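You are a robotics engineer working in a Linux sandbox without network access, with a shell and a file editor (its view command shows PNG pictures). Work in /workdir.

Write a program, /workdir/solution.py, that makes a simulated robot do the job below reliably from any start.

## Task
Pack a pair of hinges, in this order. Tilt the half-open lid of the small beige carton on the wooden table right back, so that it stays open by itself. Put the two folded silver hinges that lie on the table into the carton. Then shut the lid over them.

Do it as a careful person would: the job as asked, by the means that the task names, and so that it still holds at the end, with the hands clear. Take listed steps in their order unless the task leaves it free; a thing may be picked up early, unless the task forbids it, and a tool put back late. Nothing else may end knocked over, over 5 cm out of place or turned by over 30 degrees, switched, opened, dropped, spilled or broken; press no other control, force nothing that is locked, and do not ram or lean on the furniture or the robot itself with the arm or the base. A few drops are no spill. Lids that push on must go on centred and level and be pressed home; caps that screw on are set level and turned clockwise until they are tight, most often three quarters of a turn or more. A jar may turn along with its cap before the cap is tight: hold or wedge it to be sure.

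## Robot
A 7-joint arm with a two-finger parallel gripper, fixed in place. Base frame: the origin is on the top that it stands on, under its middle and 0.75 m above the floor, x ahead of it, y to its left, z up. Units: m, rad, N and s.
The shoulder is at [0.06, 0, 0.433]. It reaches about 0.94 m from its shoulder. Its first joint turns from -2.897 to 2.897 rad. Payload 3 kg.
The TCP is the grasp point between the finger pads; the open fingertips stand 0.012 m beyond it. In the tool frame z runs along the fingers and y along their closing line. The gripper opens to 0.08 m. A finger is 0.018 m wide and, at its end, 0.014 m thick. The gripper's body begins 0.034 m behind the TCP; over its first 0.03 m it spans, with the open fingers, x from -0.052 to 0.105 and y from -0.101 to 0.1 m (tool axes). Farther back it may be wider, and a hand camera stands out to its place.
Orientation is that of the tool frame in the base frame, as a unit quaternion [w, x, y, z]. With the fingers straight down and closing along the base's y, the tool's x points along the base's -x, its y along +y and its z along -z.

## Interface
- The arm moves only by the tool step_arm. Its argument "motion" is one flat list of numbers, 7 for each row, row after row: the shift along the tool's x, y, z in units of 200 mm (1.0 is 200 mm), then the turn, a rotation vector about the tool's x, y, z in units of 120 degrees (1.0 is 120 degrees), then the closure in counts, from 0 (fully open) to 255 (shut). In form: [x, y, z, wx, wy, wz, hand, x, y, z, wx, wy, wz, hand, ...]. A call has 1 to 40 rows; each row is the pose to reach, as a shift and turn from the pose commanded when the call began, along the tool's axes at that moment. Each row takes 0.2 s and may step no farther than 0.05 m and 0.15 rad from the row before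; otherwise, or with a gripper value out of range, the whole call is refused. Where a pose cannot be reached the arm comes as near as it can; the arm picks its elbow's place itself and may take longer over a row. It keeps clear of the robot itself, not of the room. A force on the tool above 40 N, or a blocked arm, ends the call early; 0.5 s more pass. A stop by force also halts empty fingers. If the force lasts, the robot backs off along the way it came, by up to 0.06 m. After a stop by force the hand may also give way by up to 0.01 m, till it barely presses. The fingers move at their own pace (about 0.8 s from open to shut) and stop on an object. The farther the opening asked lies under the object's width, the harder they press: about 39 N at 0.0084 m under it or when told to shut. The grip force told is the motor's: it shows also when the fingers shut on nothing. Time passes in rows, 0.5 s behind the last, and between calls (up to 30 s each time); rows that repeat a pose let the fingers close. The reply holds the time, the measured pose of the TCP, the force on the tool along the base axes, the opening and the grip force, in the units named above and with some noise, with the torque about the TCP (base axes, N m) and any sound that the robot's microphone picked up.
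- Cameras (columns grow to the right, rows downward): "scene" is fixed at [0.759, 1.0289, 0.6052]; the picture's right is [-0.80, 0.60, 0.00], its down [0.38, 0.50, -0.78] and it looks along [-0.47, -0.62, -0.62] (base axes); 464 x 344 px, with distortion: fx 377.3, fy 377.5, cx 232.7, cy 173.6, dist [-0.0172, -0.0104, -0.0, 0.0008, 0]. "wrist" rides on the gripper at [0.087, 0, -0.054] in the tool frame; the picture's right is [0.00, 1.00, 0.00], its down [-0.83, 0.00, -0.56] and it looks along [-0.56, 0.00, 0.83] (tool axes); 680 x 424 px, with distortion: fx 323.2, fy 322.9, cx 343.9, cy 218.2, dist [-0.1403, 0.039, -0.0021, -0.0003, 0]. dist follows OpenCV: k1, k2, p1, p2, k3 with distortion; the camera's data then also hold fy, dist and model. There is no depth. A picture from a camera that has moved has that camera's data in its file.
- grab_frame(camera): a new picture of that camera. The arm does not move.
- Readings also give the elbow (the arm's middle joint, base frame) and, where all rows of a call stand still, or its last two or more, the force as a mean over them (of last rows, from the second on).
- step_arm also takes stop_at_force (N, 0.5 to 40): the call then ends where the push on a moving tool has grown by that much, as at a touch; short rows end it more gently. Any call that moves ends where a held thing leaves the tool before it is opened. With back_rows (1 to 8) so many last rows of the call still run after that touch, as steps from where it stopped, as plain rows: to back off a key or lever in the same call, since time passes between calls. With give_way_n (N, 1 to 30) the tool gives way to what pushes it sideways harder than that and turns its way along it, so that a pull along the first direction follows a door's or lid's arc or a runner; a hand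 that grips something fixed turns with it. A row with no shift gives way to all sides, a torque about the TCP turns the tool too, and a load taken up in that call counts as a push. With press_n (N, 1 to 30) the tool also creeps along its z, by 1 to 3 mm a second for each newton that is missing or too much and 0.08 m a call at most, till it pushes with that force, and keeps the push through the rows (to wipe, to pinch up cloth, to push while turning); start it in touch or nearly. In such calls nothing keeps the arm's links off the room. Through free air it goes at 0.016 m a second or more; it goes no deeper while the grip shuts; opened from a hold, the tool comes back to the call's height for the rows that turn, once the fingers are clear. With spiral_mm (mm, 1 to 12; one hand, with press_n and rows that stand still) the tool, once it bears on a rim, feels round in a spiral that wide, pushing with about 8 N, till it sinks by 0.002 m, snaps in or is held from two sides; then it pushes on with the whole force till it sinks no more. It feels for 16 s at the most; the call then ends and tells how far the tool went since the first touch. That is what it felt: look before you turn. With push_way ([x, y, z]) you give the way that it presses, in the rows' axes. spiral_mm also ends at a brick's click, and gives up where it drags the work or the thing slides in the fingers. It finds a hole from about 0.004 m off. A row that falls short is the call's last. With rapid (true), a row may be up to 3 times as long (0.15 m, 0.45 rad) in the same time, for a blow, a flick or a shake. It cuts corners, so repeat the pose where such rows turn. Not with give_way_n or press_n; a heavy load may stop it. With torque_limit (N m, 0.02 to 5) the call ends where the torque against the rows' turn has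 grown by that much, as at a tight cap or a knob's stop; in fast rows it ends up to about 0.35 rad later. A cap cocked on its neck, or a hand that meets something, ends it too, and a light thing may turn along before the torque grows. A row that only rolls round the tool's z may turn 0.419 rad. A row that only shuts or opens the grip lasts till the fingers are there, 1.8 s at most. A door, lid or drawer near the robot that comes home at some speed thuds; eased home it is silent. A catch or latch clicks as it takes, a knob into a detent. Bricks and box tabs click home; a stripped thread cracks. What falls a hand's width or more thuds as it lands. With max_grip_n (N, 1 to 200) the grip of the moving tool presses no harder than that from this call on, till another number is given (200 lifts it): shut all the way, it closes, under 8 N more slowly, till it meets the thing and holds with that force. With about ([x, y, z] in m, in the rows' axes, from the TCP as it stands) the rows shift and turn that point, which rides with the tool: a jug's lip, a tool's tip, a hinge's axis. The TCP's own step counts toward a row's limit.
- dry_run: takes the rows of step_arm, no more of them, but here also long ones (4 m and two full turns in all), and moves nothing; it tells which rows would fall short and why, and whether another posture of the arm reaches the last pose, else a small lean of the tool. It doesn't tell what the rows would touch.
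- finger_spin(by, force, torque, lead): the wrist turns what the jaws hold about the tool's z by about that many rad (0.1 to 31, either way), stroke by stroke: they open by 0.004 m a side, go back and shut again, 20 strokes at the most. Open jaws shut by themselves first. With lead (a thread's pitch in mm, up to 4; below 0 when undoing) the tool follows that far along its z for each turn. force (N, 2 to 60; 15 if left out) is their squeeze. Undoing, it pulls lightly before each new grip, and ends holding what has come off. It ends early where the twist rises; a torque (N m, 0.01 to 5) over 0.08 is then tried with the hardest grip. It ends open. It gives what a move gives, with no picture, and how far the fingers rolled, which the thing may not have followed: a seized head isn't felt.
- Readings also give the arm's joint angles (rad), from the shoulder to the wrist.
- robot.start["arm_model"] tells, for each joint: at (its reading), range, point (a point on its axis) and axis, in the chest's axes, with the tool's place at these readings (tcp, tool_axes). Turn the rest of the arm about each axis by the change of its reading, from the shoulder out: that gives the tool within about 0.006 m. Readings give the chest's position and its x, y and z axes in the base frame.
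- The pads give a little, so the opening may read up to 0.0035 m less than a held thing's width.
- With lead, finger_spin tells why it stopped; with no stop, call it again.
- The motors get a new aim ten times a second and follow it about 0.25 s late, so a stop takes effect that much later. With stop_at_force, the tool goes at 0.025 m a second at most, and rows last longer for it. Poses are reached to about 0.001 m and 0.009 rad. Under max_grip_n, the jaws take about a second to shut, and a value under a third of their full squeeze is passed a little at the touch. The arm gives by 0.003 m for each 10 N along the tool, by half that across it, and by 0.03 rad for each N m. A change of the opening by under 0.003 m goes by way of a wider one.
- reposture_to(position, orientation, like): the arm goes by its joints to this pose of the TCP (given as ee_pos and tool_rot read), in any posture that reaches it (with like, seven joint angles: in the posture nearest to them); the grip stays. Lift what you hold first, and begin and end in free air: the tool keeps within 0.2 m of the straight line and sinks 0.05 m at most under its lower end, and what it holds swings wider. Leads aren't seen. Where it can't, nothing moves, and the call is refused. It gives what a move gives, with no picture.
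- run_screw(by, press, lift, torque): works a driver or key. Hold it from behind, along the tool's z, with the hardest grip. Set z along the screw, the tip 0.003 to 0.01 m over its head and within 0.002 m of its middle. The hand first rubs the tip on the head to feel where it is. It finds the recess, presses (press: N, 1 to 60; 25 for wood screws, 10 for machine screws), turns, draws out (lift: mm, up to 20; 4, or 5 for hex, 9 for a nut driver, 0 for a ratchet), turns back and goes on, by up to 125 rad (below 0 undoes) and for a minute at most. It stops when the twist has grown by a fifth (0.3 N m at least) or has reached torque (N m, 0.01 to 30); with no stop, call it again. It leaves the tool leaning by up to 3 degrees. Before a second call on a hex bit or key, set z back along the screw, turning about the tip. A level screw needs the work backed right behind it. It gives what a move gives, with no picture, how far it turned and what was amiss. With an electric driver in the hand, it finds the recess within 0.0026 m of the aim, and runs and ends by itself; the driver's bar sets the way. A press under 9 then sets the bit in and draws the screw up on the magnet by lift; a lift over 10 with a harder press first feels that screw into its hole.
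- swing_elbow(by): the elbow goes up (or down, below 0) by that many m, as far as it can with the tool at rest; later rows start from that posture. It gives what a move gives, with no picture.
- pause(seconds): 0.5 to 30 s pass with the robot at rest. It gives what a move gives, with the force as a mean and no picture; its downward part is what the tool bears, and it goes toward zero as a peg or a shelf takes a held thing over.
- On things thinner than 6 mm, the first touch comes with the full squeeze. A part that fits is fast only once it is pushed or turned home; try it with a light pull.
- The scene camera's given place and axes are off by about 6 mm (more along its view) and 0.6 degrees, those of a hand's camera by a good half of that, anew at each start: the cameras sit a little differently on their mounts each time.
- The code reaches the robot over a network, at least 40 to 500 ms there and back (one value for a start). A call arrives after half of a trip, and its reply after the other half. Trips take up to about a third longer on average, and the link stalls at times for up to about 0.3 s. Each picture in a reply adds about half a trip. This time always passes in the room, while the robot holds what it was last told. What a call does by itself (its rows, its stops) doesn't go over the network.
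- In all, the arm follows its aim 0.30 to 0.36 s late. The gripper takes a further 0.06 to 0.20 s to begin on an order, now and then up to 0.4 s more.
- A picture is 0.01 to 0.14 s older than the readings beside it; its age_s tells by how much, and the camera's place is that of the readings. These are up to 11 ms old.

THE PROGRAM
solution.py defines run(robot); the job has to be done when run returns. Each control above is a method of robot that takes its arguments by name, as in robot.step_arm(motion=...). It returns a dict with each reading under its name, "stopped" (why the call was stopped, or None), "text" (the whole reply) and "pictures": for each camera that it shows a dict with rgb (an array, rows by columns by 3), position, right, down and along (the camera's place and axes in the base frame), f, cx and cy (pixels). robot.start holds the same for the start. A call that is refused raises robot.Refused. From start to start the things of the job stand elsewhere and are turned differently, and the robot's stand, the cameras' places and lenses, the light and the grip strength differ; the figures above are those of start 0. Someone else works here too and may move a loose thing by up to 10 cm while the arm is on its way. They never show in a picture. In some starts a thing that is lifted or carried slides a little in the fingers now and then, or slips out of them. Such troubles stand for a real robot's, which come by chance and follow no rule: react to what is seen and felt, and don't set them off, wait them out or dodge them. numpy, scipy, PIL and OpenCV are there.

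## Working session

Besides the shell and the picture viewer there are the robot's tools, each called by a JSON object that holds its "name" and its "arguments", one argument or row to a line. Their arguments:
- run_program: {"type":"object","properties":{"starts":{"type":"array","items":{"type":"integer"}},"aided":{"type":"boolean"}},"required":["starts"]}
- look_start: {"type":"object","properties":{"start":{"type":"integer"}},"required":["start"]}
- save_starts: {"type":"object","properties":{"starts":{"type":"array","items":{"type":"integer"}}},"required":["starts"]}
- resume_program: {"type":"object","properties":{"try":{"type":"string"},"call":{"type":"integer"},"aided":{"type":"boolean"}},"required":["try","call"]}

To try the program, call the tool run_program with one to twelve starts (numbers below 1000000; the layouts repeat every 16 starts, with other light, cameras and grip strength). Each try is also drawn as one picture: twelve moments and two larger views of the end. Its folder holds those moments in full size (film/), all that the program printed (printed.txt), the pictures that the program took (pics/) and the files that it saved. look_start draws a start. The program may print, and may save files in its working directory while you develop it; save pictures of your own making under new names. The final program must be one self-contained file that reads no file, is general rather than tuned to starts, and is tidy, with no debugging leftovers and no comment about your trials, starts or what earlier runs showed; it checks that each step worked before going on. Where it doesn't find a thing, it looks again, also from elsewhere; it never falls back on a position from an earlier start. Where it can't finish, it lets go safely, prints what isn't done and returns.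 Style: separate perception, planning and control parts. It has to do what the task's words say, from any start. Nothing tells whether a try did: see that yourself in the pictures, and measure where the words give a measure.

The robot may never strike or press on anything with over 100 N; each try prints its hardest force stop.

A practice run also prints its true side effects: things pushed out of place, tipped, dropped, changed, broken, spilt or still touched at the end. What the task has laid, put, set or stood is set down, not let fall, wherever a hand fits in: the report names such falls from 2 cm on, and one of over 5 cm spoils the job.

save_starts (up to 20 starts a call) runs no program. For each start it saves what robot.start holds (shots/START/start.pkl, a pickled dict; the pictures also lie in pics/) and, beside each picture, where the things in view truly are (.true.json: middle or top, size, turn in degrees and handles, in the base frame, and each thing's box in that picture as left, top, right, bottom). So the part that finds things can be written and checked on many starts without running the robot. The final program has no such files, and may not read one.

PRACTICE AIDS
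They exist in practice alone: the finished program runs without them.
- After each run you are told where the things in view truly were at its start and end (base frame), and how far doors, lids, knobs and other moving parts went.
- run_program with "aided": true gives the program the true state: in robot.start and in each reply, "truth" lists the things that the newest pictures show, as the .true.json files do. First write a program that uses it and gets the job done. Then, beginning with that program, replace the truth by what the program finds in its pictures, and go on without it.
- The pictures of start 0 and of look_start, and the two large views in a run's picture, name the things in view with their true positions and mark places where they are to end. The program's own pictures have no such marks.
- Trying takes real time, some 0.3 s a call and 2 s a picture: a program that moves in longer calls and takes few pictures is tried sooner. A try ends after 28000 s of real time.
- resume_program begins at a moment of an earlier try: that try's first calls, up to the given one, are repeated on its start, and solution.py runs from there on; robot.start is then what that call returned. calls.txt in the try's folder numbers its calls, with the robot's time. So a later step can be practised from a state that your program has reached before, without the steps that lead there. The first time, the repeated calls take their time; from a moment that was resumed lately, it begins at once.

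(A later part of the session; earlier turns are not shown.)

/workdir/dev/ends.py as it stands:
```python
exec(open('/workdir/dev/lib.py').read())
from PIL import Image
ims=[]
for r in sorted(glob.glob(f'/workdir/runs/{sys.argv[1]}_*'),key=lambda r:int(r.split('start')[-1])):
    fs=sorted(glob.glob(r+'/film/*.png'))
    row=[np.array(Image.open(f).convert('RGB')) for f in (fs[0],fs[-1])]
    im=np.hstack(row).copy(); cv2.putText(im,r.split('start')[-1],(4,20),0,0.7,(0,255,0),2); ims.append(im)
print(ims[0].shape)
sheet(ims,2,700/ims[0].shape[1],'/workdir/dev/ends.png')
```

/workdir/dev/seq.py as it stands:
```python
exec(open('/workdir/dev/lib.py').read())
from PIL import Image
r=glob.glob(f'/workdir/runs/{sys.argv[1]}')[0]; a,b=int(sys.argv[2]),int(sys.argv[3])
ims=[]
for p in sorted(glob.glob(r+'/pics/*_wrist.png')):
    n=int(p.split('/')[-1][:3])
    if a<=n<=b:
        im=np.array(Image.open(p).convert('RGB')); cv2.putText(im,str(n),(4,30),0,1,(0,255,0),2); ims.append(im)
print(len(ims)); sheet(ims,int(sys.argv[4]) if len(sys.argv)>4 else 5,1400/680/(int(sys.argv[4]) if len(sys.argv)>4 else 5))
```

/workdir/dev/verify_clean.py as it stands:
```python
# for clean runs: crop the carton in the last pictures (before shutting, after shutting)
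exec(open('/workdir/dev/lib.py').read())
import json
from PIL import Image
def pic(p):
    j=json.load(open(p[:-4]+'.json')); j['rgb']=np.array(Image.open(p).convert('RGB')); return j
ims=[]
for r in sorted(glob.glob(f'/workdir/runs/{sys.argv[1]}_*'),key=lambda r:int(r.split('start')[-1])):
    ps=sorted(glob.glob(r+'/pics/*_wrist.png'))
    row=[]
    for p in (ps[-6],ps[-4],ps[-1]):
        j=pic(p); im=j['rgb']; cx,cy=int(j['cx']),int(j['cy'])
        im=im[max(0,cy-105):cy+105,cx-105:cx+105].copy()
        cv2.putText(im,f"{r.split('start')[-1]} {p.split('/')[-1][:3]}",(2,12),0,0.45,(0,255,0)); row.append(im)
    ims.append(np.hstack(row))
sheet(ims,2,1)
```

{"name": "run_program", "arguments": {
  "starts": [130012,130013,130014,130015,130016,130017,130018,130019,130020,130021,130022,130025]
}}

```text
start 130012: the program ran to its end; ended at 214 s after 96 calls; force stops 0; side effects: none; picture: runs/053_start130012/film.png
truly, at the start (base frame, m): carton lid middle [0.55, -0.059, 0.045], turned to 65.0 degrees (shut 0.0, open 150.0); butt hinge middle [0.742, -0.139, 0.003], turned 163.0 degrees; hinge carton top [0.55, -0.05, 0.001], turned 180.0 degrees; butt hinge middle [0.3, 0.01, 0.003], turned 134.0 degrees; hinge leaf middle [0.301, 0.009, 0.005], turned to 180.0 degrees (shut 180.0, open 0.0); hinge carton middle [0.55, -0.05, 0.014], turned 180.0 degrees
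truly, at the end (base frame, m): carton lid middle [0.549, -0.041, 0.027], turned to -0.0 degrees (shut 0.0, open 150.0); hinge carton top [0.549, -0.043, 0.001], turned 179.0 degrees; hinge carton middle [0.549, -0.043, 0.014], turned 179.0 degrees; welding shuttle middle [0.36, -0.357, 0.028], slid to 0.0 (shut 0.0, open 0.105)
truly, parts that move: carton lid turns from 0 (shut) to 150 (open) degrees: 65 at the start, -0 to 150 on the way, -0 at the end; hinge leaf turns from 180 (shut) to 0 (open) degrees: 180 at the start, 180 to 180 on the way, 180 at the end; twin electrodes slides from 0 (shut) to 31 (open) mm: -0 at the start, -0 to -0 on the way, -0 at the end; hinge leaf turns from 180 (shut) to 0 (open) degrees: 180 at the start, 180 to 180 on the way, 180 at the end; hinge leaf turns from 180 (shut) to 0 (open) degrees: 180 at the start, 180 to 180 on the way, 180 at the end; welding shuttle slides from 0 (shut) to 105 (open) mm: 0 at the start, 0 to 0 on the way, 0 at the end; hinge leaf turns from 180 (shut) to 0 (open) degrees: 180 at the start, 180 to 180 on the way, 180 at the end; hinge leaf turns from 180 (shut) to 0 (open) degrees: 180 at the start, 180 to 180 on the way, 180 at the end
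Both hinges are in the carton and its lid is shut.

start 130013: the program ran to its end; ended at 226 s after 95 calls; force stops 0; side effects: none; picture: runs/053_start130013/film.png
truly, at the start (base frame, m): carton lid middle [0.431, 0.347, 0.045], turned to 65.0 degrees (shut 0.0, open 150.0); butt hinge middle [0.602, 0.493, 0.003], turned -2.0 degrees; hinge carton top [0.424, 0.354, 0.001], turned -135.0 degrees; butt hinge middle [0.375, 0.407, 0.003], turned 109.0 degrees; twin electrodes middle [0.561, 0.005, 0.135], slid to -0.0 (shut 0.0, open 0.031); hinge carton middle [0.424, 0.354, 0.014], turned -135.0 degrees; hinge leaf middle [0.376, 0.406, 0.005], turned to 180.0 degrees (shut 180.0, open 0.0); welding shuttle middle [0.507, 0.002, 0.028], slid to 0.0 (shut 0.0, open 0.105); hinge leaf middle [0.6, 0.493, 0.005], turned to 180.0 degrees (shut 180.0, open 0.0); bench welder main switch middle [0.479, -0.149, 0.106], turned to 0.0 degrees (shut 0.0, open 90.0)
truly, at the end (base frame, m): carton lid middle [0.42, 0.359, 0.027], turned to -0.0 degrees (shut 0.0, open 150.0); hinge carton top [0.421, 0.358, 0.001], turned -135.0 degrees; hinge carton middle [0.421, 0.358, 0.014], turned -135.0 degrees; welding shuttle middle [0.507, 0.002, 0.028], slid to 0.0 (shut 0.0, open 0.105)
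truly, parts that move: carton lid turns from 0 (shut) to 150 (open) degrees: 65 at the start, -0 to 150 on the way, -0 at the end; twin electrodes slides from 0 (shut) to 31 (open) mm: -0 at the start, -0 to -0 on the way, -0 at the end; hinge leaf turns from 180 (shut) to 0 (open) degrees: 180 at the start, 180 to 180 on the way, 180 at the end; welding shuttle slides from 0 (shut) to 105 (open) mm: 0 at the start, 0 to 0 on the way, 0 at the end; hinge leaf turns from 180 (shut) to 0 (open) degrees: 180 at the start, 180 to 180 on the way, 180 at the end; bench welder main switch turns from 0 (shut) to 90 (open) degrees: 0 at the start, 0 to 0 on the way, 0 at the end; hinge leaf turns from 180 (shut) to 0 (open) degrees: 180 at the start, 180 to 180 on the way, 180 at the end; hinge leaf turns from 180 (shut) to 0 (open) degrees: 180 at the start, 180 to 180 on the way, 180 at the end
Both hinges are in the carton and its lid is shut.

start 130014: the program ran to its end; ended at 265 s after 112 calls; force stops 0; side effects: none; picture: runs/053_start130014/film.png
truly, at the start (base frame, m): carton lid middle [0.395, 0.312, 0.045], turned to 65.0 degrees (shut 0.0, open 150.0); butt hinge middle [0.474, 0.501, 0.003], turned 9.0 degrees; hinge carton top [0.389, 0.318, 0.001], turned -135.0 degrees; butt hinge middle [0.335, 0.179, 0.003], turned -145.0 degrees; hinge carton middle [0.389, 0.318, 0.014], turned -135.0 degrees
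truly, at the end (base frame, m): carton lid middle [0.386, 0.322, 0.027], turned to -0.0 degrees (shut 0.0, open 150.0); hinge carton top [0.387, 0.32, 0.001], turned -135.0 degrees; hinge carton middle [0.387, 0.32, 0.014], turned -135.0 degrees; twin electrodes middle [0.525, -0.03, 0.135], slid to -0.0 (shut 0.0, open 0.031); welding shuttle middle [0.472, -0.033, 0.028], slid to 0.0 (shut 0.0, open 0.105)
truly, parts that move: carton lid turns from 0 (shut) to 150 (open) degrees: 65 at the start, -0 to 150 on the way, -0 at the end; twin electrodes slides from 0 (shut) to 31 (open) mm: -0 at the start, -0 to -0 on the way, -0 at the end; hinge leaf turns from 180 (shut) to 0 (open) degrees: 180 at the start, 180 to 180 on the way, 180 at the end; hinge leaf turns from 180 (shut) to 0 (open) degrees: 180 at the start, 180 to 180 on the way, 180 at the end; welding shuttle slides from 0 (shut) to 105 (open) mm: 0 at the start, 0 to 0 on the way, 0 at the end; hinge leaf turns from 180 (shut) to 0 (open) degrees: 180 at the start, 180 to 180 on the way, 180 at the end; hinge leaf turns from 180 (shut) to 0 (open) degrees: 180 at the start, 180 to 180 on the way, 180 at the end; hinge leaf turns from 180 (shut) to 0 (open) degrees: 180 at the start, 180 to 180 on the way, 180 at the end
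Both hinges are in the carton and its lid is shut.

start 130015: the program ran to its end; ended at 239 s after 104 calls; force stops 0; side effects: none; picture: runs/053_start130015/film.png
truly, at the start (base frame, m): carton lid middle [0.55, -0.059, 0.045], turned to 65.0 degrees (shut 0.0, open 150.0); butt hinge middle [0.809, 0.026, 0.003], turned 161.0 degrees; hinge carton top [0.55, -0.05, 0.001], turned 180.0 degrees; butt hinge middle [0.272, -0.017, 0.003], turned 76.0 degrees; hinge carton middle [0.55, -0.05, 0.014], turned 180.0 degrees; twin electrodes middle [0.4, -0.393, 0.135], slid to -0.0 (shut 0.0, open 0.031); welding shuttle middle [0.36, -0.357, 0.028], slid to 0.0 (shut 0.0, open 0.105); hinge leaf middle [0.272, -0.019, 0.005], turned to 180.0 degrees (shut 180.0, open 0.0); hinge leaf middle [0.81, 0.026, 0.005], turned to 180.0 degrees (shut 180.0, open 0.0)
truly, at the end (base frame, m): carton lid middle [0.549, -0.038, 0.027], turned to -0.0 degrees (shut 0.0, open 150.0); hinge carton top [0.549, -0.04, 0.001], turned -180.0 degrees; hinge carton middle [0.549, -0.04, 0.014], turned -180.0 degrees; twin electrodes middle [0.4, -0.393, 0.135], slid to -0.0 (shut 0.0, open 0.031); welding shuttle middle [0.36, -0.357, 0.028], slid to 0.0 (shut 0.0, open 0.105)
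truly, parts that move: carton lid turns from 0 (shut) to 150 (open) degrees: 65 at the start, -0 to 150 on the way, -0 at the end; twin electrodes slides from 0 (shut) to 31 (open) mm: -0 at the start, -0 to -0 on the way, -0 at the end; welding shuttle slides from 0 (shut) to 105 (open) mm: 0 at the start, 0 to 0 on the way, 0 at the end; hinge leaf turns from 180 (shut) to 0 (open) degrees: 180 at the start, 180 to 180 on the way, 180 at the end; hinge leaf turns from 180 (shut) to 0 (open) degrees: 180 at the start, 180 to 180 on the way, 180 at the end; hinge leaf turns from 180 (shut) to 0 (open) degrees: 180 at the start, 180 to 180 on the way, 180 at the end; hinge leaf turns from 180 (shut) to 0 (open) degrees: 180 at the start, 180 to 180 on the way, 180 at the end; hinge leaf turns from 180 (shut) to 0 (open) degrees: 180 at the start, 180 to 180 on the way, 180 at the end
Both hinges are in the carton and its lid is shut.

start 130016: the program ran to its end; ended at 247 s after 98 calls; force stops 0; side effects: none; picture: runs/053_start130016/film.png
truly, at the start (base frame, m): carton lid middle [0.431, 0.347, 0.045], turned to 65.0 degrees (shut 0.0, open 150.0); butt hinge middle [0.605, 0.628, 0.003], turned -40.0 degrees; hinge carton top [0.424, 0.354, 0.001], turned -135.0 degrees; butt hinge middle [0.376, 0.435, 0.003], turned -101.0 degrees; hinge carton middle [0.424, 0.354, 0.014], turned -135.0 degrees; hinge leaf middle [0.377, 0.437, 0.005], turned to 180.0 degrees (shut 180.0, open 0.0); twin electrodes middle [0.561, 0.005, 0.135], slid to -0.0 (shut 0.0, open 0.031); welding shuttle middle [0.507, 0.002, 0.028], slid to 0.0 (shut 0.0, open 0.105)
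truly, at the end (base frame, m): carton lid middle [0.419, 0.359, 0.027], turned to -0.0 degrees (shut 0.0, open 150.0); hinge carton top [0.421, 0.357, 0.001], turned -135.0 degrees; hinge carton middle [0.421, 0.357, 0.014], turned -135.0 degrees; twin electrodes middle [0.561, 0.005, 0.135], slid to -0.0 (shut 0.0, open 0.031); welding shuttle middle [0.507, 0.002, 0.028], slid to 0.0 (shut 0.0, open 0.105)
truly, parts that move: carton lid turns from 0 (shut) to 150 (open) degrees: 65 at the start, -0 to 150 on the way, -0 at the end; hinge leaf turns from 180 (shut) to 0 (open) degrees: 180 at the start, 180 to 180 on the way, 180 at the end; twin electrodes slides from 0 (shut) to 31 (open) mm: -0 at the start, -0 to -0 on the way, -0 at the end; welding shuttle slides from 0 (shut) to 105 (open) mm: 0 at the start, 0 to 0 on the way, 0 at the end; hinge leaf turns from 180 (shut) to 0 (open) degrees: 180 at the start, 180 to 180 on the way, 180 at the end; hinge leaf turns from 180 (shut) to 0 (open) degrees: 180 at the start, 180 to 180 on the way, 180 at the end; hinge leaf turns from 180 (shut) to 0 (open) degrees: 180 at the start, 180 to 180 on the way, 180 at the end; hinge leaf turns from 180 (shut) to 0 (open) degrees: 180 at the start, 180 to 180 on the way, 180 at the end
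Both hinges are in the carton and its lid is shut.

start 130017: the program ran to its end; ended at 227 s after 98 calls; force stops 0; side effects: none; picture: runs/053_start130017/film.png
truly, at the start (base frame, m): carton lid middle [0.395, 0.312, 0.045], turned to 65.0 degrees (shut 0.0, open 150.0); butt hinge middle [0.561, 0.489, 0.003], turned 66.0 degrees; hinge carton top [0.389, 0.318, 0.001], turned -135.0 degrees; butt hinge middle [0.27, 0.301, 0.003], turned 125.0 degrees; twin electrodes middle [0.525, -0.03, 0.135], slid to -0.0 (shut 0.0, open 0.031); welding shuttle middle [0.472, -0.033, 0.028], slid to 0.0 (shut 0.0, open 0.105); bench welder main switch middle [0.443, -0.184, 0.106], turned to 0.0 degrees (shut 0.0, open 90.0); bench welder heat dial middle [0.395, -0.232, 0.106], turned to 0.0 degrees (shut -50.0, open 50.0); steel flap blank middle [0.283, -0.177, 0.001], turned -114.0 degrees; hinge carton middle [0.389, 0.318, 0.014], turned -135.0 degrees; hinge leaf middle [0.271, 0.299, 0.005], turned to 180.0 degrees (shut 180.0, open 0.0)
truly, at the end (base frame, m): carton lid middle [0.38, 0.329, 0.027], turned to -0.0 degrees (shut 0.0, open 150.0); hinge carton top [0.381, 0.327, 0.001], turned -135.0 degrees; hinge carton middle [0.381, 0.327, 0.014], turned -135.0 degrees; twin electrodes middle [0.525, -0.03, 0.135], slid to -0.0 (shut 0.0, open 0.031); welding shuttle middle [0.472, -0.033, 0.028], slid to 0.0 (shut 0.0, open 0.105)
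truly, parts that move: carton lid turns from 0 (shut) to 150 (open) degrees: 65 at the start, -0 to 150 on the way, -0 at the end; twin electrodes slides from 0 (shut) to 31 (open) mm: -0 at the start, -0 to -0 on the way, -0 at the end; welding shuttle slides from 0 (shut) to 105 (open) mm: 0 at the start, 0 to 0 on the way, 0 at the end; bench welder main switch turns from 0 (shut) to 90 (open) degrees: 0 at the start, 0 to 0 on the way, 0 at the end; bench welder heat dial turns from -50 (shut) to 50 (open) degrees: 0 at the start, 0 to 0 on the way, 0 at the end; hinge leaf turns from 180 (shut) to 0 (open) degrees: 180 at the start, 180 to 180 on the way, 180 at the end; hinge leaf turns from 180 (shut) to 0 (open) degrees: 180 at the start, 180 to 180 on the way, 180 at the end; hinge leaf turns from 180 (shut) to 0 (open) degrees: 180 at the start, 180 to 180 on the way, 180 at the end
Both hinges are in the carton and its lid is shut.

start 130018: the program ran to its end; ended at 200 s after 97 calls; force stops 0; side effects: none; picture: runs/053_start130018/film.png
truly, at the start (base frame, m): carton lid middle [0.501, 0.418, 0.045], turned to 65.0 degrees (shut 0.0, open 150.0); butt hinge middle [0.545, 0.572, 0.003], turned 128.0 degrees; hinge carton top [0.495, 0.424, 0.001], turned -135.0 degrees; butt hinge middle [0.262, 0.278, 0.003], turned 22.0 degrees; hinge carton middle [0.495, 0.424, 0.014], turned -135.0 degrees; hinge leaf middle [0.26, 0.277, 0.005], turned to 180.0 degrees (shut 180.0, open 0.0); hinge leaf middle [0.546, 0.571, 0.005], turned to 180.0 degrees (shut 180.0, open 0.0)
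truly, at the end (base frame, m): carton lid middle [0.491, 0.43, 0.027], turned to -0.0 degrees (shut 0.0, open 150.0); hinge carton top [0.492, 0.429, 0.001], turned -135.0 degrees; hinge carton middle [0.492, 0.429, 0.014], turned -135.0 degrees; twin electrodes middle [0.631, 0.076, 0.135], slid to -0.0 (shut 0.0, open 0.031); welding shuttle middle [0.578, 0.073, 0.028], slid to 0.0 (shut 0.0, open 0.105)
truly, parts that move: carton lid turns from 0 (shut) to 150 (open) degrees: 65 at the start, -0 to 150 on the way, -0 at the end; hinge leaf turns from 180 (shut) to 0 (open) degrees: 180 at the start, 180 to 180 on the way, 180 at the end; hinge leaf turns from 180 (shut) to 0 (open) degrees: 180 at the start, 180 to 180 on the way, 180 at the end; twin electrodes slides from 0 (shut) to 31 (open) mm: -0 at the start, -0 to -0 on the way, -0 at the end; welding shuttle slides from 0 (shut) to 105 (open) mm: 0 at the start, 0 to 0 on the way, 0 at the end; hinge leaf turns from 180 (shut) to 0 (open) degrees: 180 at the start, 180 to 180 on the way, 180 at the end; hinge leaf turns from 180 (shut) to 0 (open) degrees: 180 at the start, 180 to 180 on the way, 180 at the end; hinge leaf turns from 180 (shut) to 0 (open) degrees: 179.9 at the start, 179.9 to 179.9 on the way, 179.9 at the end
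Both hinges are in the carton and its lid is shut.

start 130019: the program ran to its end; ended at 224 s after 101 calls; force stops 0; side effects: none; picture: runs/053_start130019/film.png
truly, at the start (base frame, m): carton lid middle [0.431, 0.347, 0.045], turned to 65.0 degrees (shut 0.0, open 150.0); butt hinge middle [0.609, 0.51, 0.003], turned -57.0 degrees; hinge carton top [0.424, 0.354, 0.001], turned -135.0 degrees; butt hinge middle [0.353, 0.452, 0.003], turned 149.0 degrees; hinge leaf middle [0.354, 0.451, 0.005], turned to 180.0 degrees (shut 180.0, open 0.0); hinge carton middle [0.424, 0.354, 0.014], turned -135.0 degrees
truly, at the end (base frame, m): carton lid middle [0.419, 0.36, 0.027], turned to -0.0 degrees (shut 0.0, open 150.0); hinge carton top [0.421, 0.359, 0.001], turned -136.0 degrees; hinge carton middle [0.421, 0.359, 0.014], turned -136.0 degrees; welding shuttle middle [0.507, 0.002, 0.028], slid to 0.0 (shut 0.0, open 0.105)
truly, parts that move: carton lid turns from 0 (shut) to 150 (open) degrees: 65 at the start, -0 to 150 on the way, -0 at the end; hinge leaf turns from 180 (shut) to 0 (open) degrees: 180 at the start, 180 to 180 on the way, 180 at the end; hinge leaf turns from 180 (shut) to 0 (open) degrees: 180 at the start, 180 to 180 on the way, 180 at the end; hinge leaf turns from 180 (shut) to 0 (open) degrees: 180 at the start, 180 to 180 on the way, 180 at the end; twin electrodes slides from 0 (shut) to 31 (open) mm: -0 at the start, -0 to -0 on the way, -0 at the end; welding shuttle slides from 0 (shut) to 105 (open) mm: 0 at the start, 0 to 0 on the way, 0 at the end; hinge leaf turns from 180 (shut) to 0 (open) degrees: 180 at the start, 180 to 180 on the way, 180 at the end; hinge leaf turns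 from 180 (shut) to 0 (open) degrees: 179.9 at the start, 179.9 to 179.9 on the way, 179.9 at the end
Both hinges are in the carton and its lid is shut.

start 130020: the program ran to its end; ended at 220 s after 97 calls; force stops 0; side effects: none; picture: runs/053_start130020/film.png
truly, at the start (base frame, m): carton lid middle [0.431, 0.347, 0.045], turned to 65.0 degrees (shut 0.0, open 150.0); butt hinge middle [0.506, 0.396, 0.003], turned -115.0 degrees; hinge carton top [0.424, 0.354, 0.001], turned -135.0 degrees; butt hinge middle [0.28, 0.111, 0.003], turned 45.0 degrees; hinge carton middle [0.424, 0.354, 0.014], turned -135.0 degrees; hinge leaf middle [0.507, 0.397, 0.005], turned to 180.0 degrees (shut 180.0, open 0.0)
truly, at the end (base frame, m): carton lid middle [0.419, 0.36, 0.027], turned to -0.0 degrees (shut 0.0, open 150.0); hinge carton top [0.42, 0.359, 0.001], turned -135.0 degrees; hinge carton middle [0.42, 0.359, 0.014], turned -135.0 degrees; twin electrodes middle [0.561, 0.005, 0.135], slid to -0.0 (shut 0.0, open 0.031); welding shuttle middle [0.507, 0.002, 0.028], slid to 0.0 (shut 0.0, open 0.105)
truly, parts that move: carton lid turns from 0 (shut) to 150 (open) degrees: 65 at the start, -0 to 150 on the way, -0 at the end; hinge leaf turns from 180 (shut) to 0 (open) degrees: 180 at the start, 180 to 180 on the way, 180 at the end; twin electrodes slides from 0 (shut) to 31 (open) mm: -0 at the start, -0 to -0 on the way, -0 at the end; hinge leaf turns from 180 (shut) to 0 (open) degrees: 180 at the start, 180 to 180 on the way, 180 at the end; hinge leaf turns from 180 (shut) to 0 (open) degrees: 180 at the start, 180 to 180 on the way, 180 at the end; welding shuttle slides from 0 (shut) to 105 (open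) mm: 0 at the start, 0 to 0 on the way, 0 at the end; hinge leaf turns from 180 (shut) to 0 (open) degrees: 180 at the start, 180 to 180 on the way, 180 at the end; hinge leaf turns from 180 (shut) to 0 (open) degrees: 180 at the start, 180 to 180 on the way, 180 at the end
Both hinges are in the carton and its lid is shut.

start 130021: the program ran to its end; ended at 234 s after 109 calls; force stops 0; side effects: none; picture: runs/053_start130021/film.png
truly, at the start (base frame, m): carton lid middle [0.431, 0.347, 0.045], turned to 65.0 degrees (shut 0.0, open 150.0); butt hinge middle [0.475, 0.491, 0.003], turned -125.0 degrees; hinge carton top [0.424, 0.354, 0.001], turned -135.0 degrees; butt hinge middle [0.488, 0.308, 0.003], turned -36.0 degrees; hinge carton middle [0.424, 0.354, 0.014], turned -135.0 degrees; hinge leaf middle [0.486, 0.309, 0.005], turned to 180.0 degrees (shut 180.0, open 0.0); hinge leaf middle [0.477, 0.492, 0.005], turned to 180.0 degrees (shut 180.0, open 0.0)
truly, at the end (base frame, m): carton lid middle [0.419, 0.359, 0.027], turned to -0.0 degrees (shut 0.0, open 150.0); hinge carton top [0.421, 0.357, 0.001], turned -134.0 degrees; hinge carton middle [0.421, 0.357, 0.014], turned -134.0 degrees; twin electrodes middle [0.561, 0.005, 0.135], slid to -0.0 (shut 0.0, open 0.031); welding shuttle middle [0.507, 0.002, 0.028], slid to 0.0 (shut 0.0, open 0.105)
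truly, parts that move: carton lid turns from 0 (shut) to 150 (open) degrees: 65 at the start, -0 to 150 on the way, -0 at the end; hinge leaf turns from 180 (shut) to 0 (open) degrees: 180 at the start, 180 to 180 on the way, 180 at the end; hinge leaf turns from 180 (shut) to 0 (open) degrees: 180 at the start, 180 to 180 on the way, 180 at the end; twin electrodes slides from 0 (shut) to 31 (open) mm: -0 at the start, -0 to -0 on the way, -0 at the end; welding shuttle slides from 0 (shut) to 105 (open) mm: 0 at the start, 0 to 0 on the way, 0 at the end; hinge leaf turns from 180 (shut) to 0 (open) degrees: 180 at the start, 180 to 180 on the way, 180 at the end; hinge leaf turns from 180 (shut) to 0 (open) degrees: 180 at the start, 180 to 180 on the way, 180 at the end; hinge leaf turns from 180 (shut) to 0 (open) degrees: 180 at the start, 180 to 180 on the way, 180 at the end
Both hinges are in the carton and its lid is shut.

start 130022: the program ran to its end; ended at 322 s after 119 calls; force stops 0; side effects: none; picture: runs/053_start130022/film.png
truly, at the start (base frame, m): carton lid middle [0.395, 0.312, 0.045], turned to 65.0 degrees (shut 0.0, open 150.0); butt hinge middle [0.542, 0.662, 0.003], turned 131.0 degrees; hinge carton top [0.389, 0.318, 0.001], turned -135.0 degrees; butt hinge middle [0.336, 0.259, 0.003], turned 52.0 degrees; twin electrodes middle [0.525, -0.03, 0.135], slid to -0.0 (shut 0.0, open 0.031); bench welder main switch middle [0.443, -0.184, 0.106], turned to 0.0 degrees (shut 0.0, open 90.0); bench welder weld button middle [0.438, -0.283, 0.211], slid to -0.0 (shut 0.0, open 0.005); welding shuttle middle [0.472, -0.033, 0.028], slid to 0.0 (shut 0.0, open 0.105); bench welder heat dial middle [0.395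, -0.232, 0.106], turned to 0.0 degrees (shut -50.0, open 50.0); bench welder counter reset button middle [0.348, -0.282, 0.107], slid to -0.0 (shut 0.0, open 0.003); steel flap blank middle [0.283, -0.177, 0.001], turned -114.0 degrees
truly, at the end (base frame, m): carton lid middle [0.385, 0.323, 0.027], turned to -0.0 degrees (shut 0.0, open 150.0); hinge carton top [0.387, 0.322, 0.001], turned -135.0 degrees; hinge carton middle [0.387, 0.322, 0.014], turned -135.0 degrees; welding shuttle middle [0.472, -0.033, 0.028], slid to 0.0 (shut 0.0, open 0.105)
truly, parts that move: carton lid turns from 0 (shut) to 150 (open) degrees: 65 at the start, -0 to 150 on the way, -0 at the end; twin electrodes slides from 0 (shut) to 31 (open) mm: -0 at the start, -0 to -0 on the way, -0 at the end; bench welder main switch turns from 0 (shut) to 90 (open) degrees: 0 at the start, 0 to 0 on the way, 0 at the end; bench welder weld button slides from 0 (shut) to 5 (open) mm: -0 at the start, -0 to -0 on the way, -0 at the end; welding shuttle slides from 0 (shut) to 105 (open) mm: 0 at the start, 0 to 0 on the way, 0 at the end; bench welder heat dial turns from -50 (shut) to 50 (open) degrees: 0 at the start, 0 to 0 on the way, 0 at the end; bench welder counter reset button slides from 0 (shut) to 3 (open) mm: -0 at the start, -0 to -0 on the way, -0 at the end; hinge leaf turns from 180 (shut) to 0 (open) degrees: 180 at the start, 180 to 180 on the way, 180 at the end
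Both hinges are in the carton and its lid is shut.

start 130025: the program ran to its end; ended at 278 s after 119 calls; force stops 0; side effects: none; picture: runs/053_start130025/film.png
truly, at the start (base frame, m): carton lid middle [0.572, 0.489, 0.045], turned to 65.0 degrees (shut 0.0, open 150.0); butt hinge middle [0.65, 0.57, 0.003], turned 72.0 degrees; hinge carton top [0.566, 0.495, 0.001], turned -135.0 degrees; butt hinge middle [0.224, 0.311, 0.003], turned 56.0 degrees; hinge leaf middle [0.223, 0.309, 0.005], turned to 180.0 degrees (shut 180.0, open 0.0); hinge carton middle [0.566, 0.495, 0.014], turned -135.0 degrees
truly, at the end (base frame, m): carton lid middle [0.543, 0.484, 0.027], turned to -0.0 degrees (shut 0.0, open 150.0); hinge carton top [0.544, 0.483, 0.001], turned -135.0 degrees; hinge carton middle [0.544, 0.483, 0.014], turned -135.0 degrees; twin electrodes middle [0.702, 0.146, 0.135], slid to -0.0 (shut 0.0, open 0.031); welding shuttle middle [0.649, 0.143, 0.028], slid to 0.0 (shut 0.0, open 0.105)
truly, parts that move: carton lid turns from 0 (shut) to 150 (open) degrees: 65 at the start, -0 to 150 on the way, -0 at the end; hinge leaf turns from 180 (shut) to 0 (open) degrees: 180 at the start, 179.9 to 180 on the way, 179.9 at the end; twin electrodes slides from 0 (shut) to 31 (open) mm: -0 at the start, -0 to -0 on the way, -0 at the end; hinge leaf turns from 180 (shut) to 0 (open) degrees: 180 at the start, 180 to 180 on the way, 180 at the end; hinge leaf turns from 180 (shut) to 0 (open) degrees: 180 at the start, 180 to 180 on the way, 180 at the end; welding shuttle slides from 0 (shut) to 105 (open) mm: 0 at the start, 0 to 0 on the way, 0 at the end; hinge leaf turns from 180 (shut) to 0 (open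) degrees: 179.7 at the start, 179.7 to 179.7 on the way, 179.7 at the end; hinge leaf turns from 180 (shut) to 0 (open) degrees: 178 at the start, 178 to 178 on the way, 178 at the end
Both hinges are in the carton and its lid is shut.
```

```bash
cd /workdir; cp solution.py dev/final_candidate.py; rm -rf dev/src_053; cp -r src dev/src_053; python dev/verify_clean.py 053; cp dev/m.png dev/m1.png; python dev/ends.py 053; python dev/seq.py 053_start130022 1 140; cp dev/m.png dev/m2.png; python dev/seq.py 053_start130014 1 135
```

```text
(400, 1280, 3)
31
31
```

View /workdir/dev/m1.png

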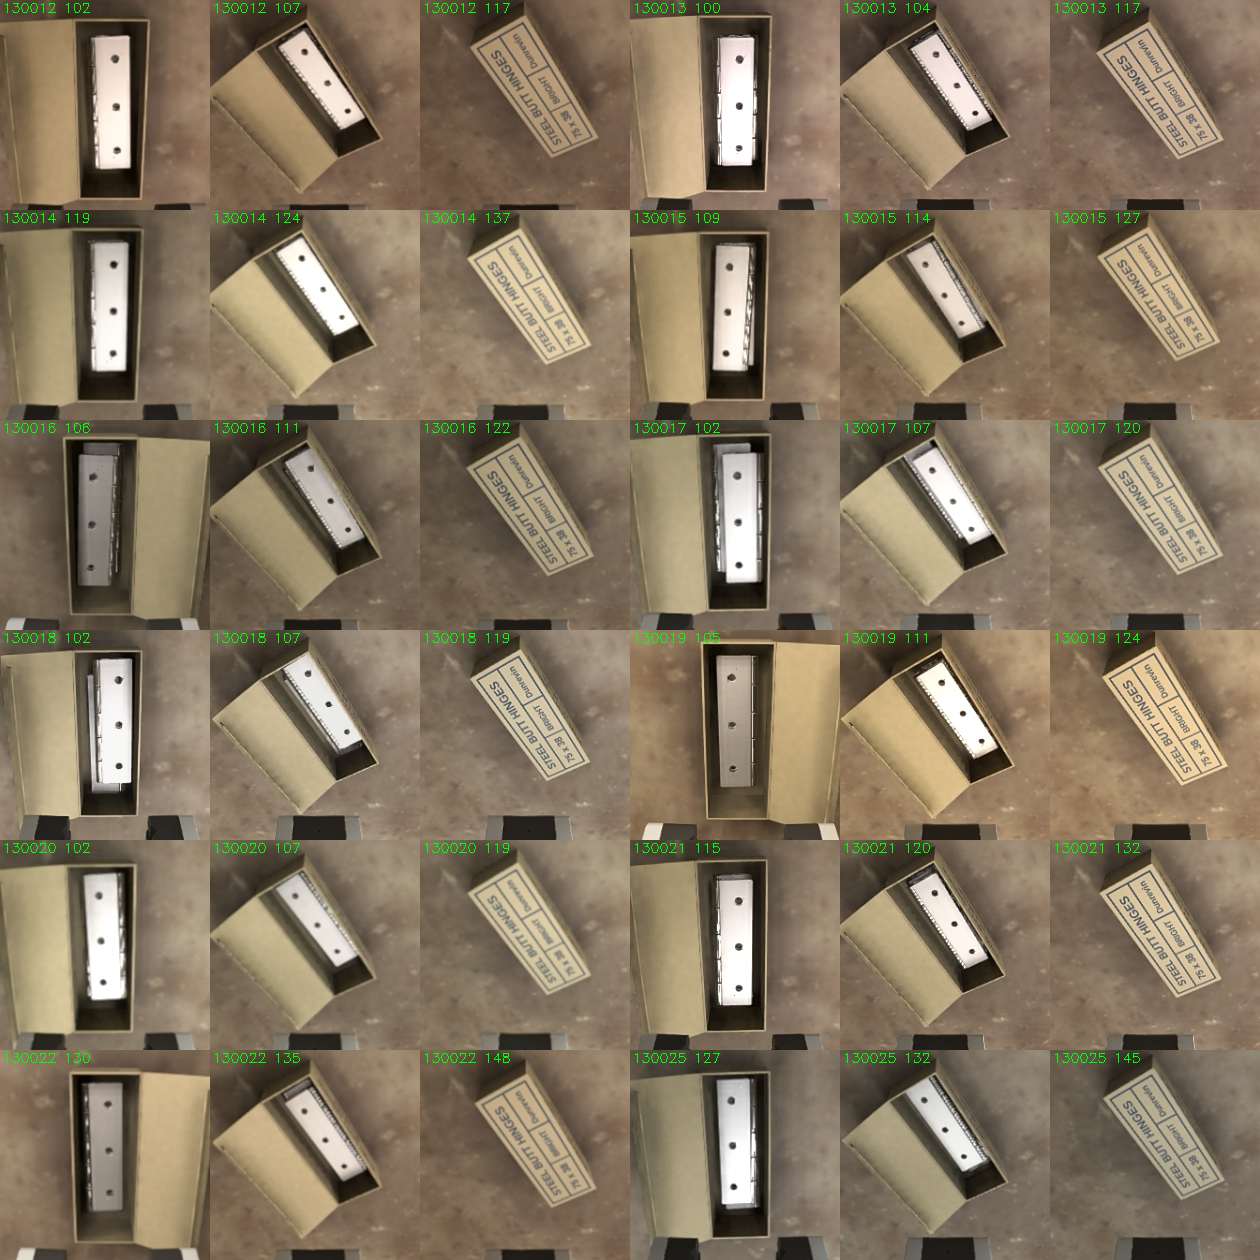

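View /workdir/dev/ends.png

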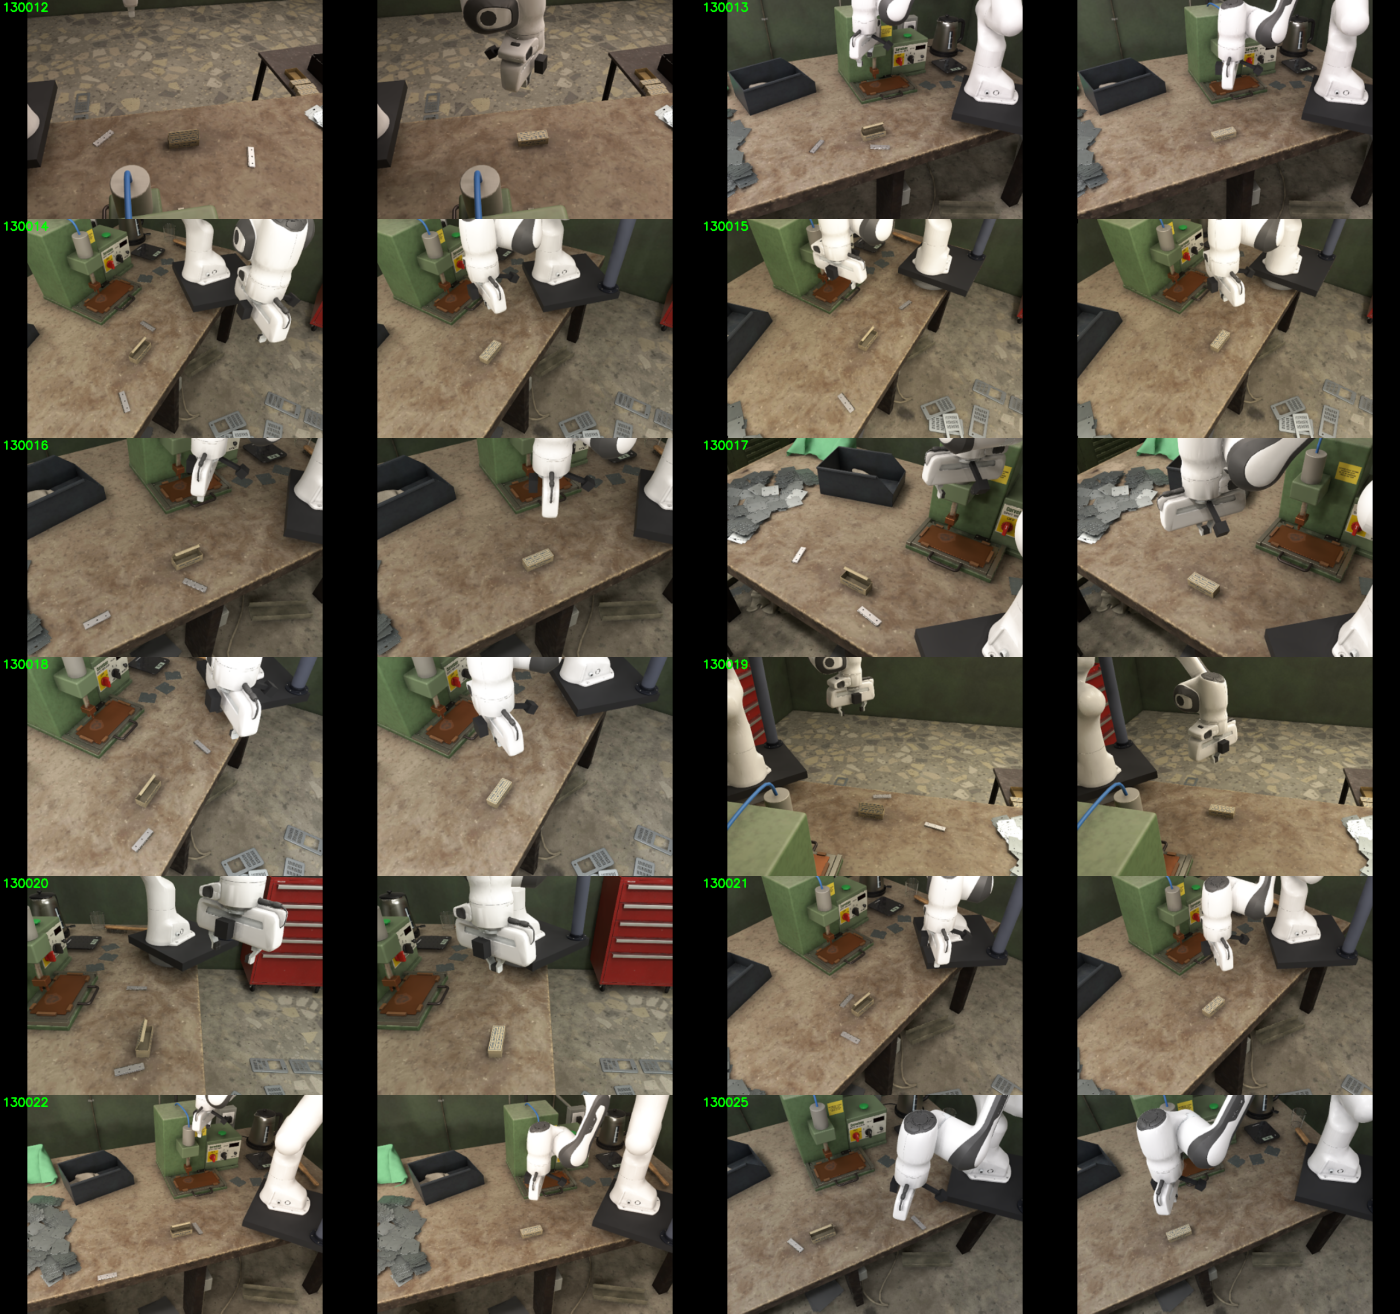

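View /workdir/dev/m2.png

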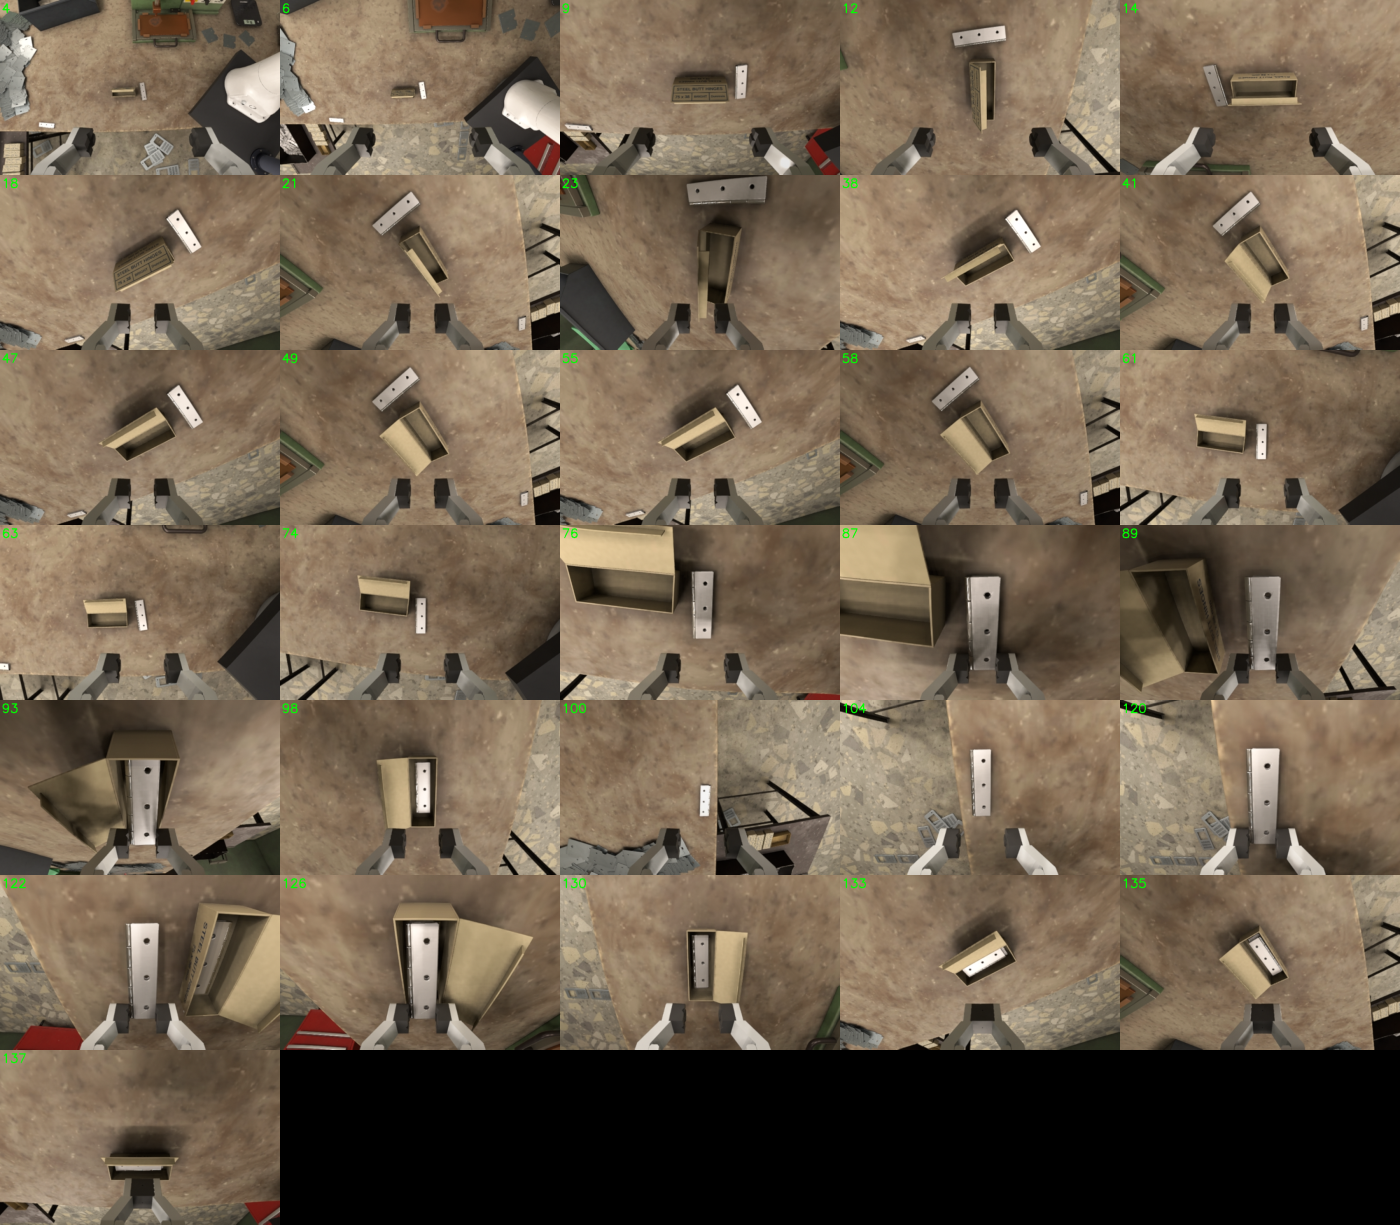

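View /workdir/dev/m.png

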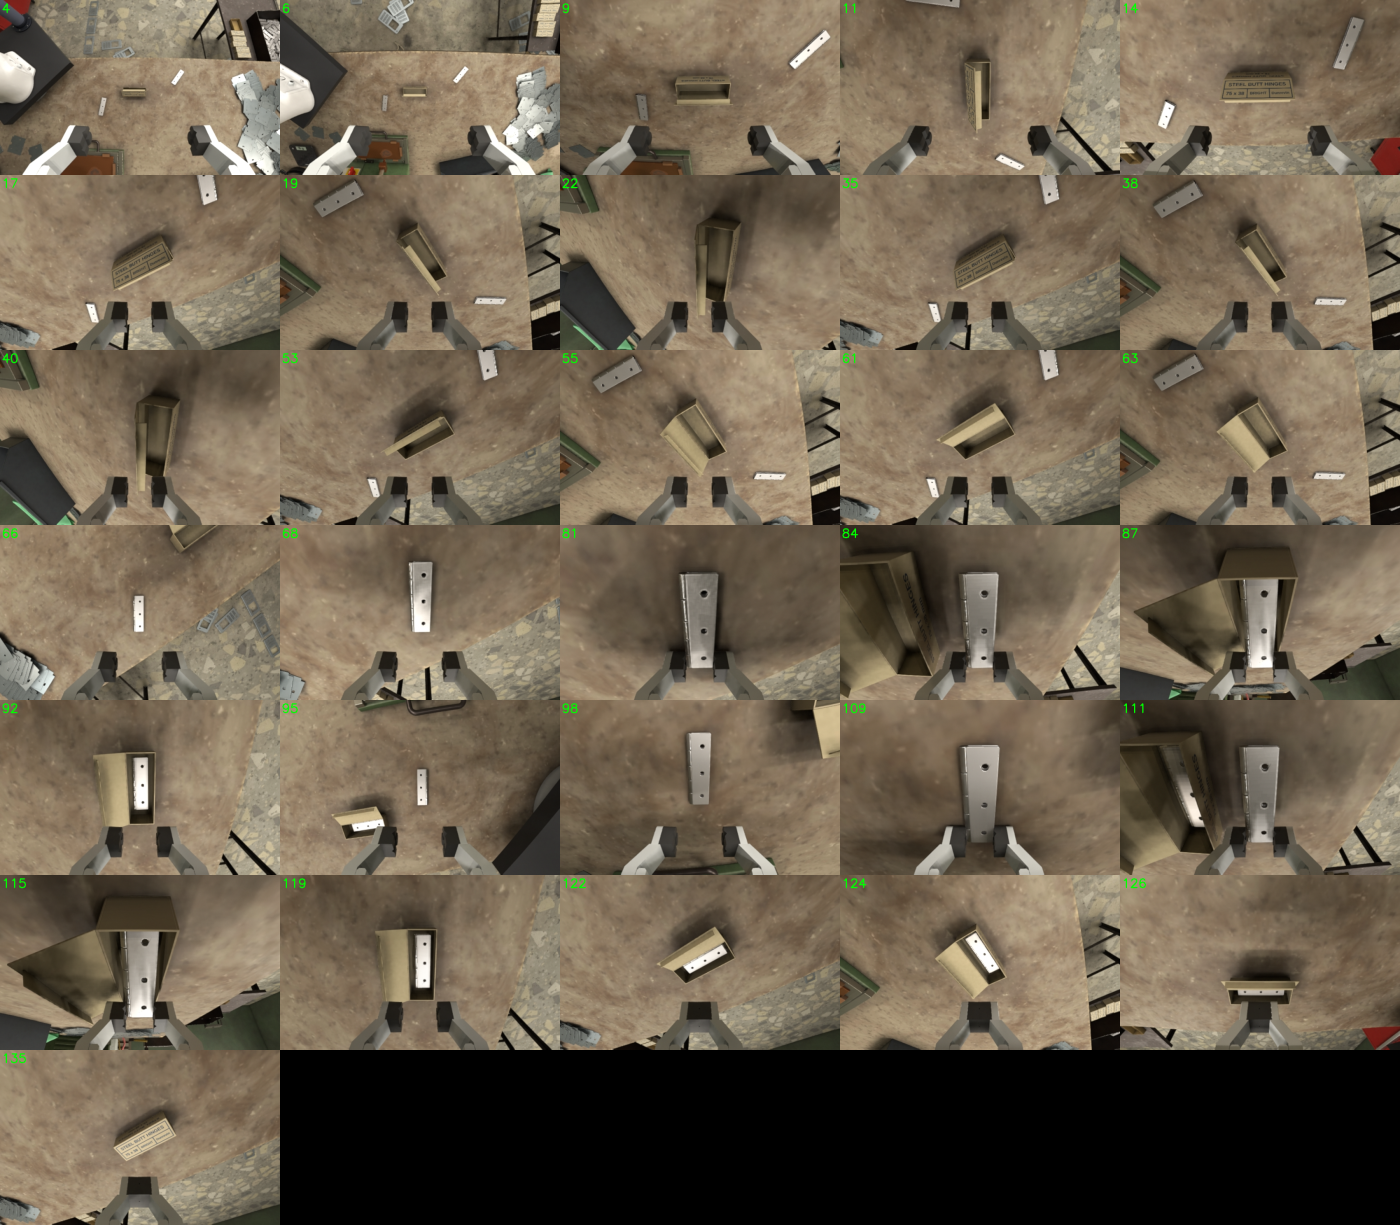

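```bash
cd /workdir; cmp solution.py runs/053_start130012/solution.py && echo same_as_tested; for n in 026 030 031 032 033 041 042 043 044 047 052; do echo "$n aided_tries=$(grep -l '   truth ' runs/${n}_*/notes.txt 2>/dev/null | wc -l)"; done; for f in $(grep -L "Both hinges are in" runs/{032,034,039,041,042,043,044,045,047,050,052,053}_*/printed.txt); do echo "$f: $(tr '\n' ' ' < $f | cut -c1-330)"; done; echo; grep -c "Trying again" runs/053_*/printed.txt; sed -n 14,30p runs/053_start130014/calls.txt | tr '\n' ';'
```

```text
same_as_tested
026 aided_tries=8
030 aided_tries=6
031 aided_tries=7
032 aided_tries=0
033 aided_tries=4
041 aided_tries=0
042 aided_tries=0
043 aided_tries=0
044 aided_tries=0
047 aided_tries=0
052 aided_tries=0
runs/039_start40121/printed.txt: Trying again: the hinge left the fingers Stopped: a hinge could not be put into the carton. Not done: put both hinges in, shut the lid. 
runs/042_start60028/printed.txt: Trying again: the arm fell short Stopped: the carton was lost from sight. Not done: open the lid, put both hinges in, shut the lid. 
runs/044_start80009/printed.txt: Trying again: stopped in row 5: the held thing left the tool; the commanded pose is now the measured one Stopped: it is out of the arm's reach. Not done: put both hinges in, shut the lid. 
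runs/047_start100005/printed.txt: Trying again: test drop Stopped: a hinge could not be put into the carton. Not done: put both hinges in, shut the lid. 
runs/047_start100011/printed.txt: Trying again: test drop Stopped: a hinge could not be put into the carton. Not done: put both hinges in, shut the lid. 

runs/053_start130012/printed.txt:0
runs/053_start130013/printed.txt:0
runs/053_start130014/printed.txt:0
runs/053_start130015/printed.txt:0
runs/053_start130016/printed.txt:0
runs/053_start130017/printed.txt:0
runs/053_start130018/printed.txt:0
runs/053_start130019/printed.txt:0
runs/053_start130020/printed.txt:0
runs/053_start130021/printed.txt:0
runs/053_start130022/printed.txt:0
runs/053_start130025/printed.txt:0
14 43.0 s step_arm;15 43.3 s grab_frame;16 46.7 s step_arm;17 47.0 s grab_frame;18 49.6 s step_arm;19 51.0 s step_arm;20 52.4 s step_arm;21 54.7 s step_arm;22 56.1 s step_arm;23 58.9 s step_arm;24 60.9 s step_arm;25 63.2 s step_arm;26 66.8 s step_arm;27 67.2 s grab_frame;28 71.7 s step_arm;29 72.0 s grab_frame;30 75.8 s step_arm;
```

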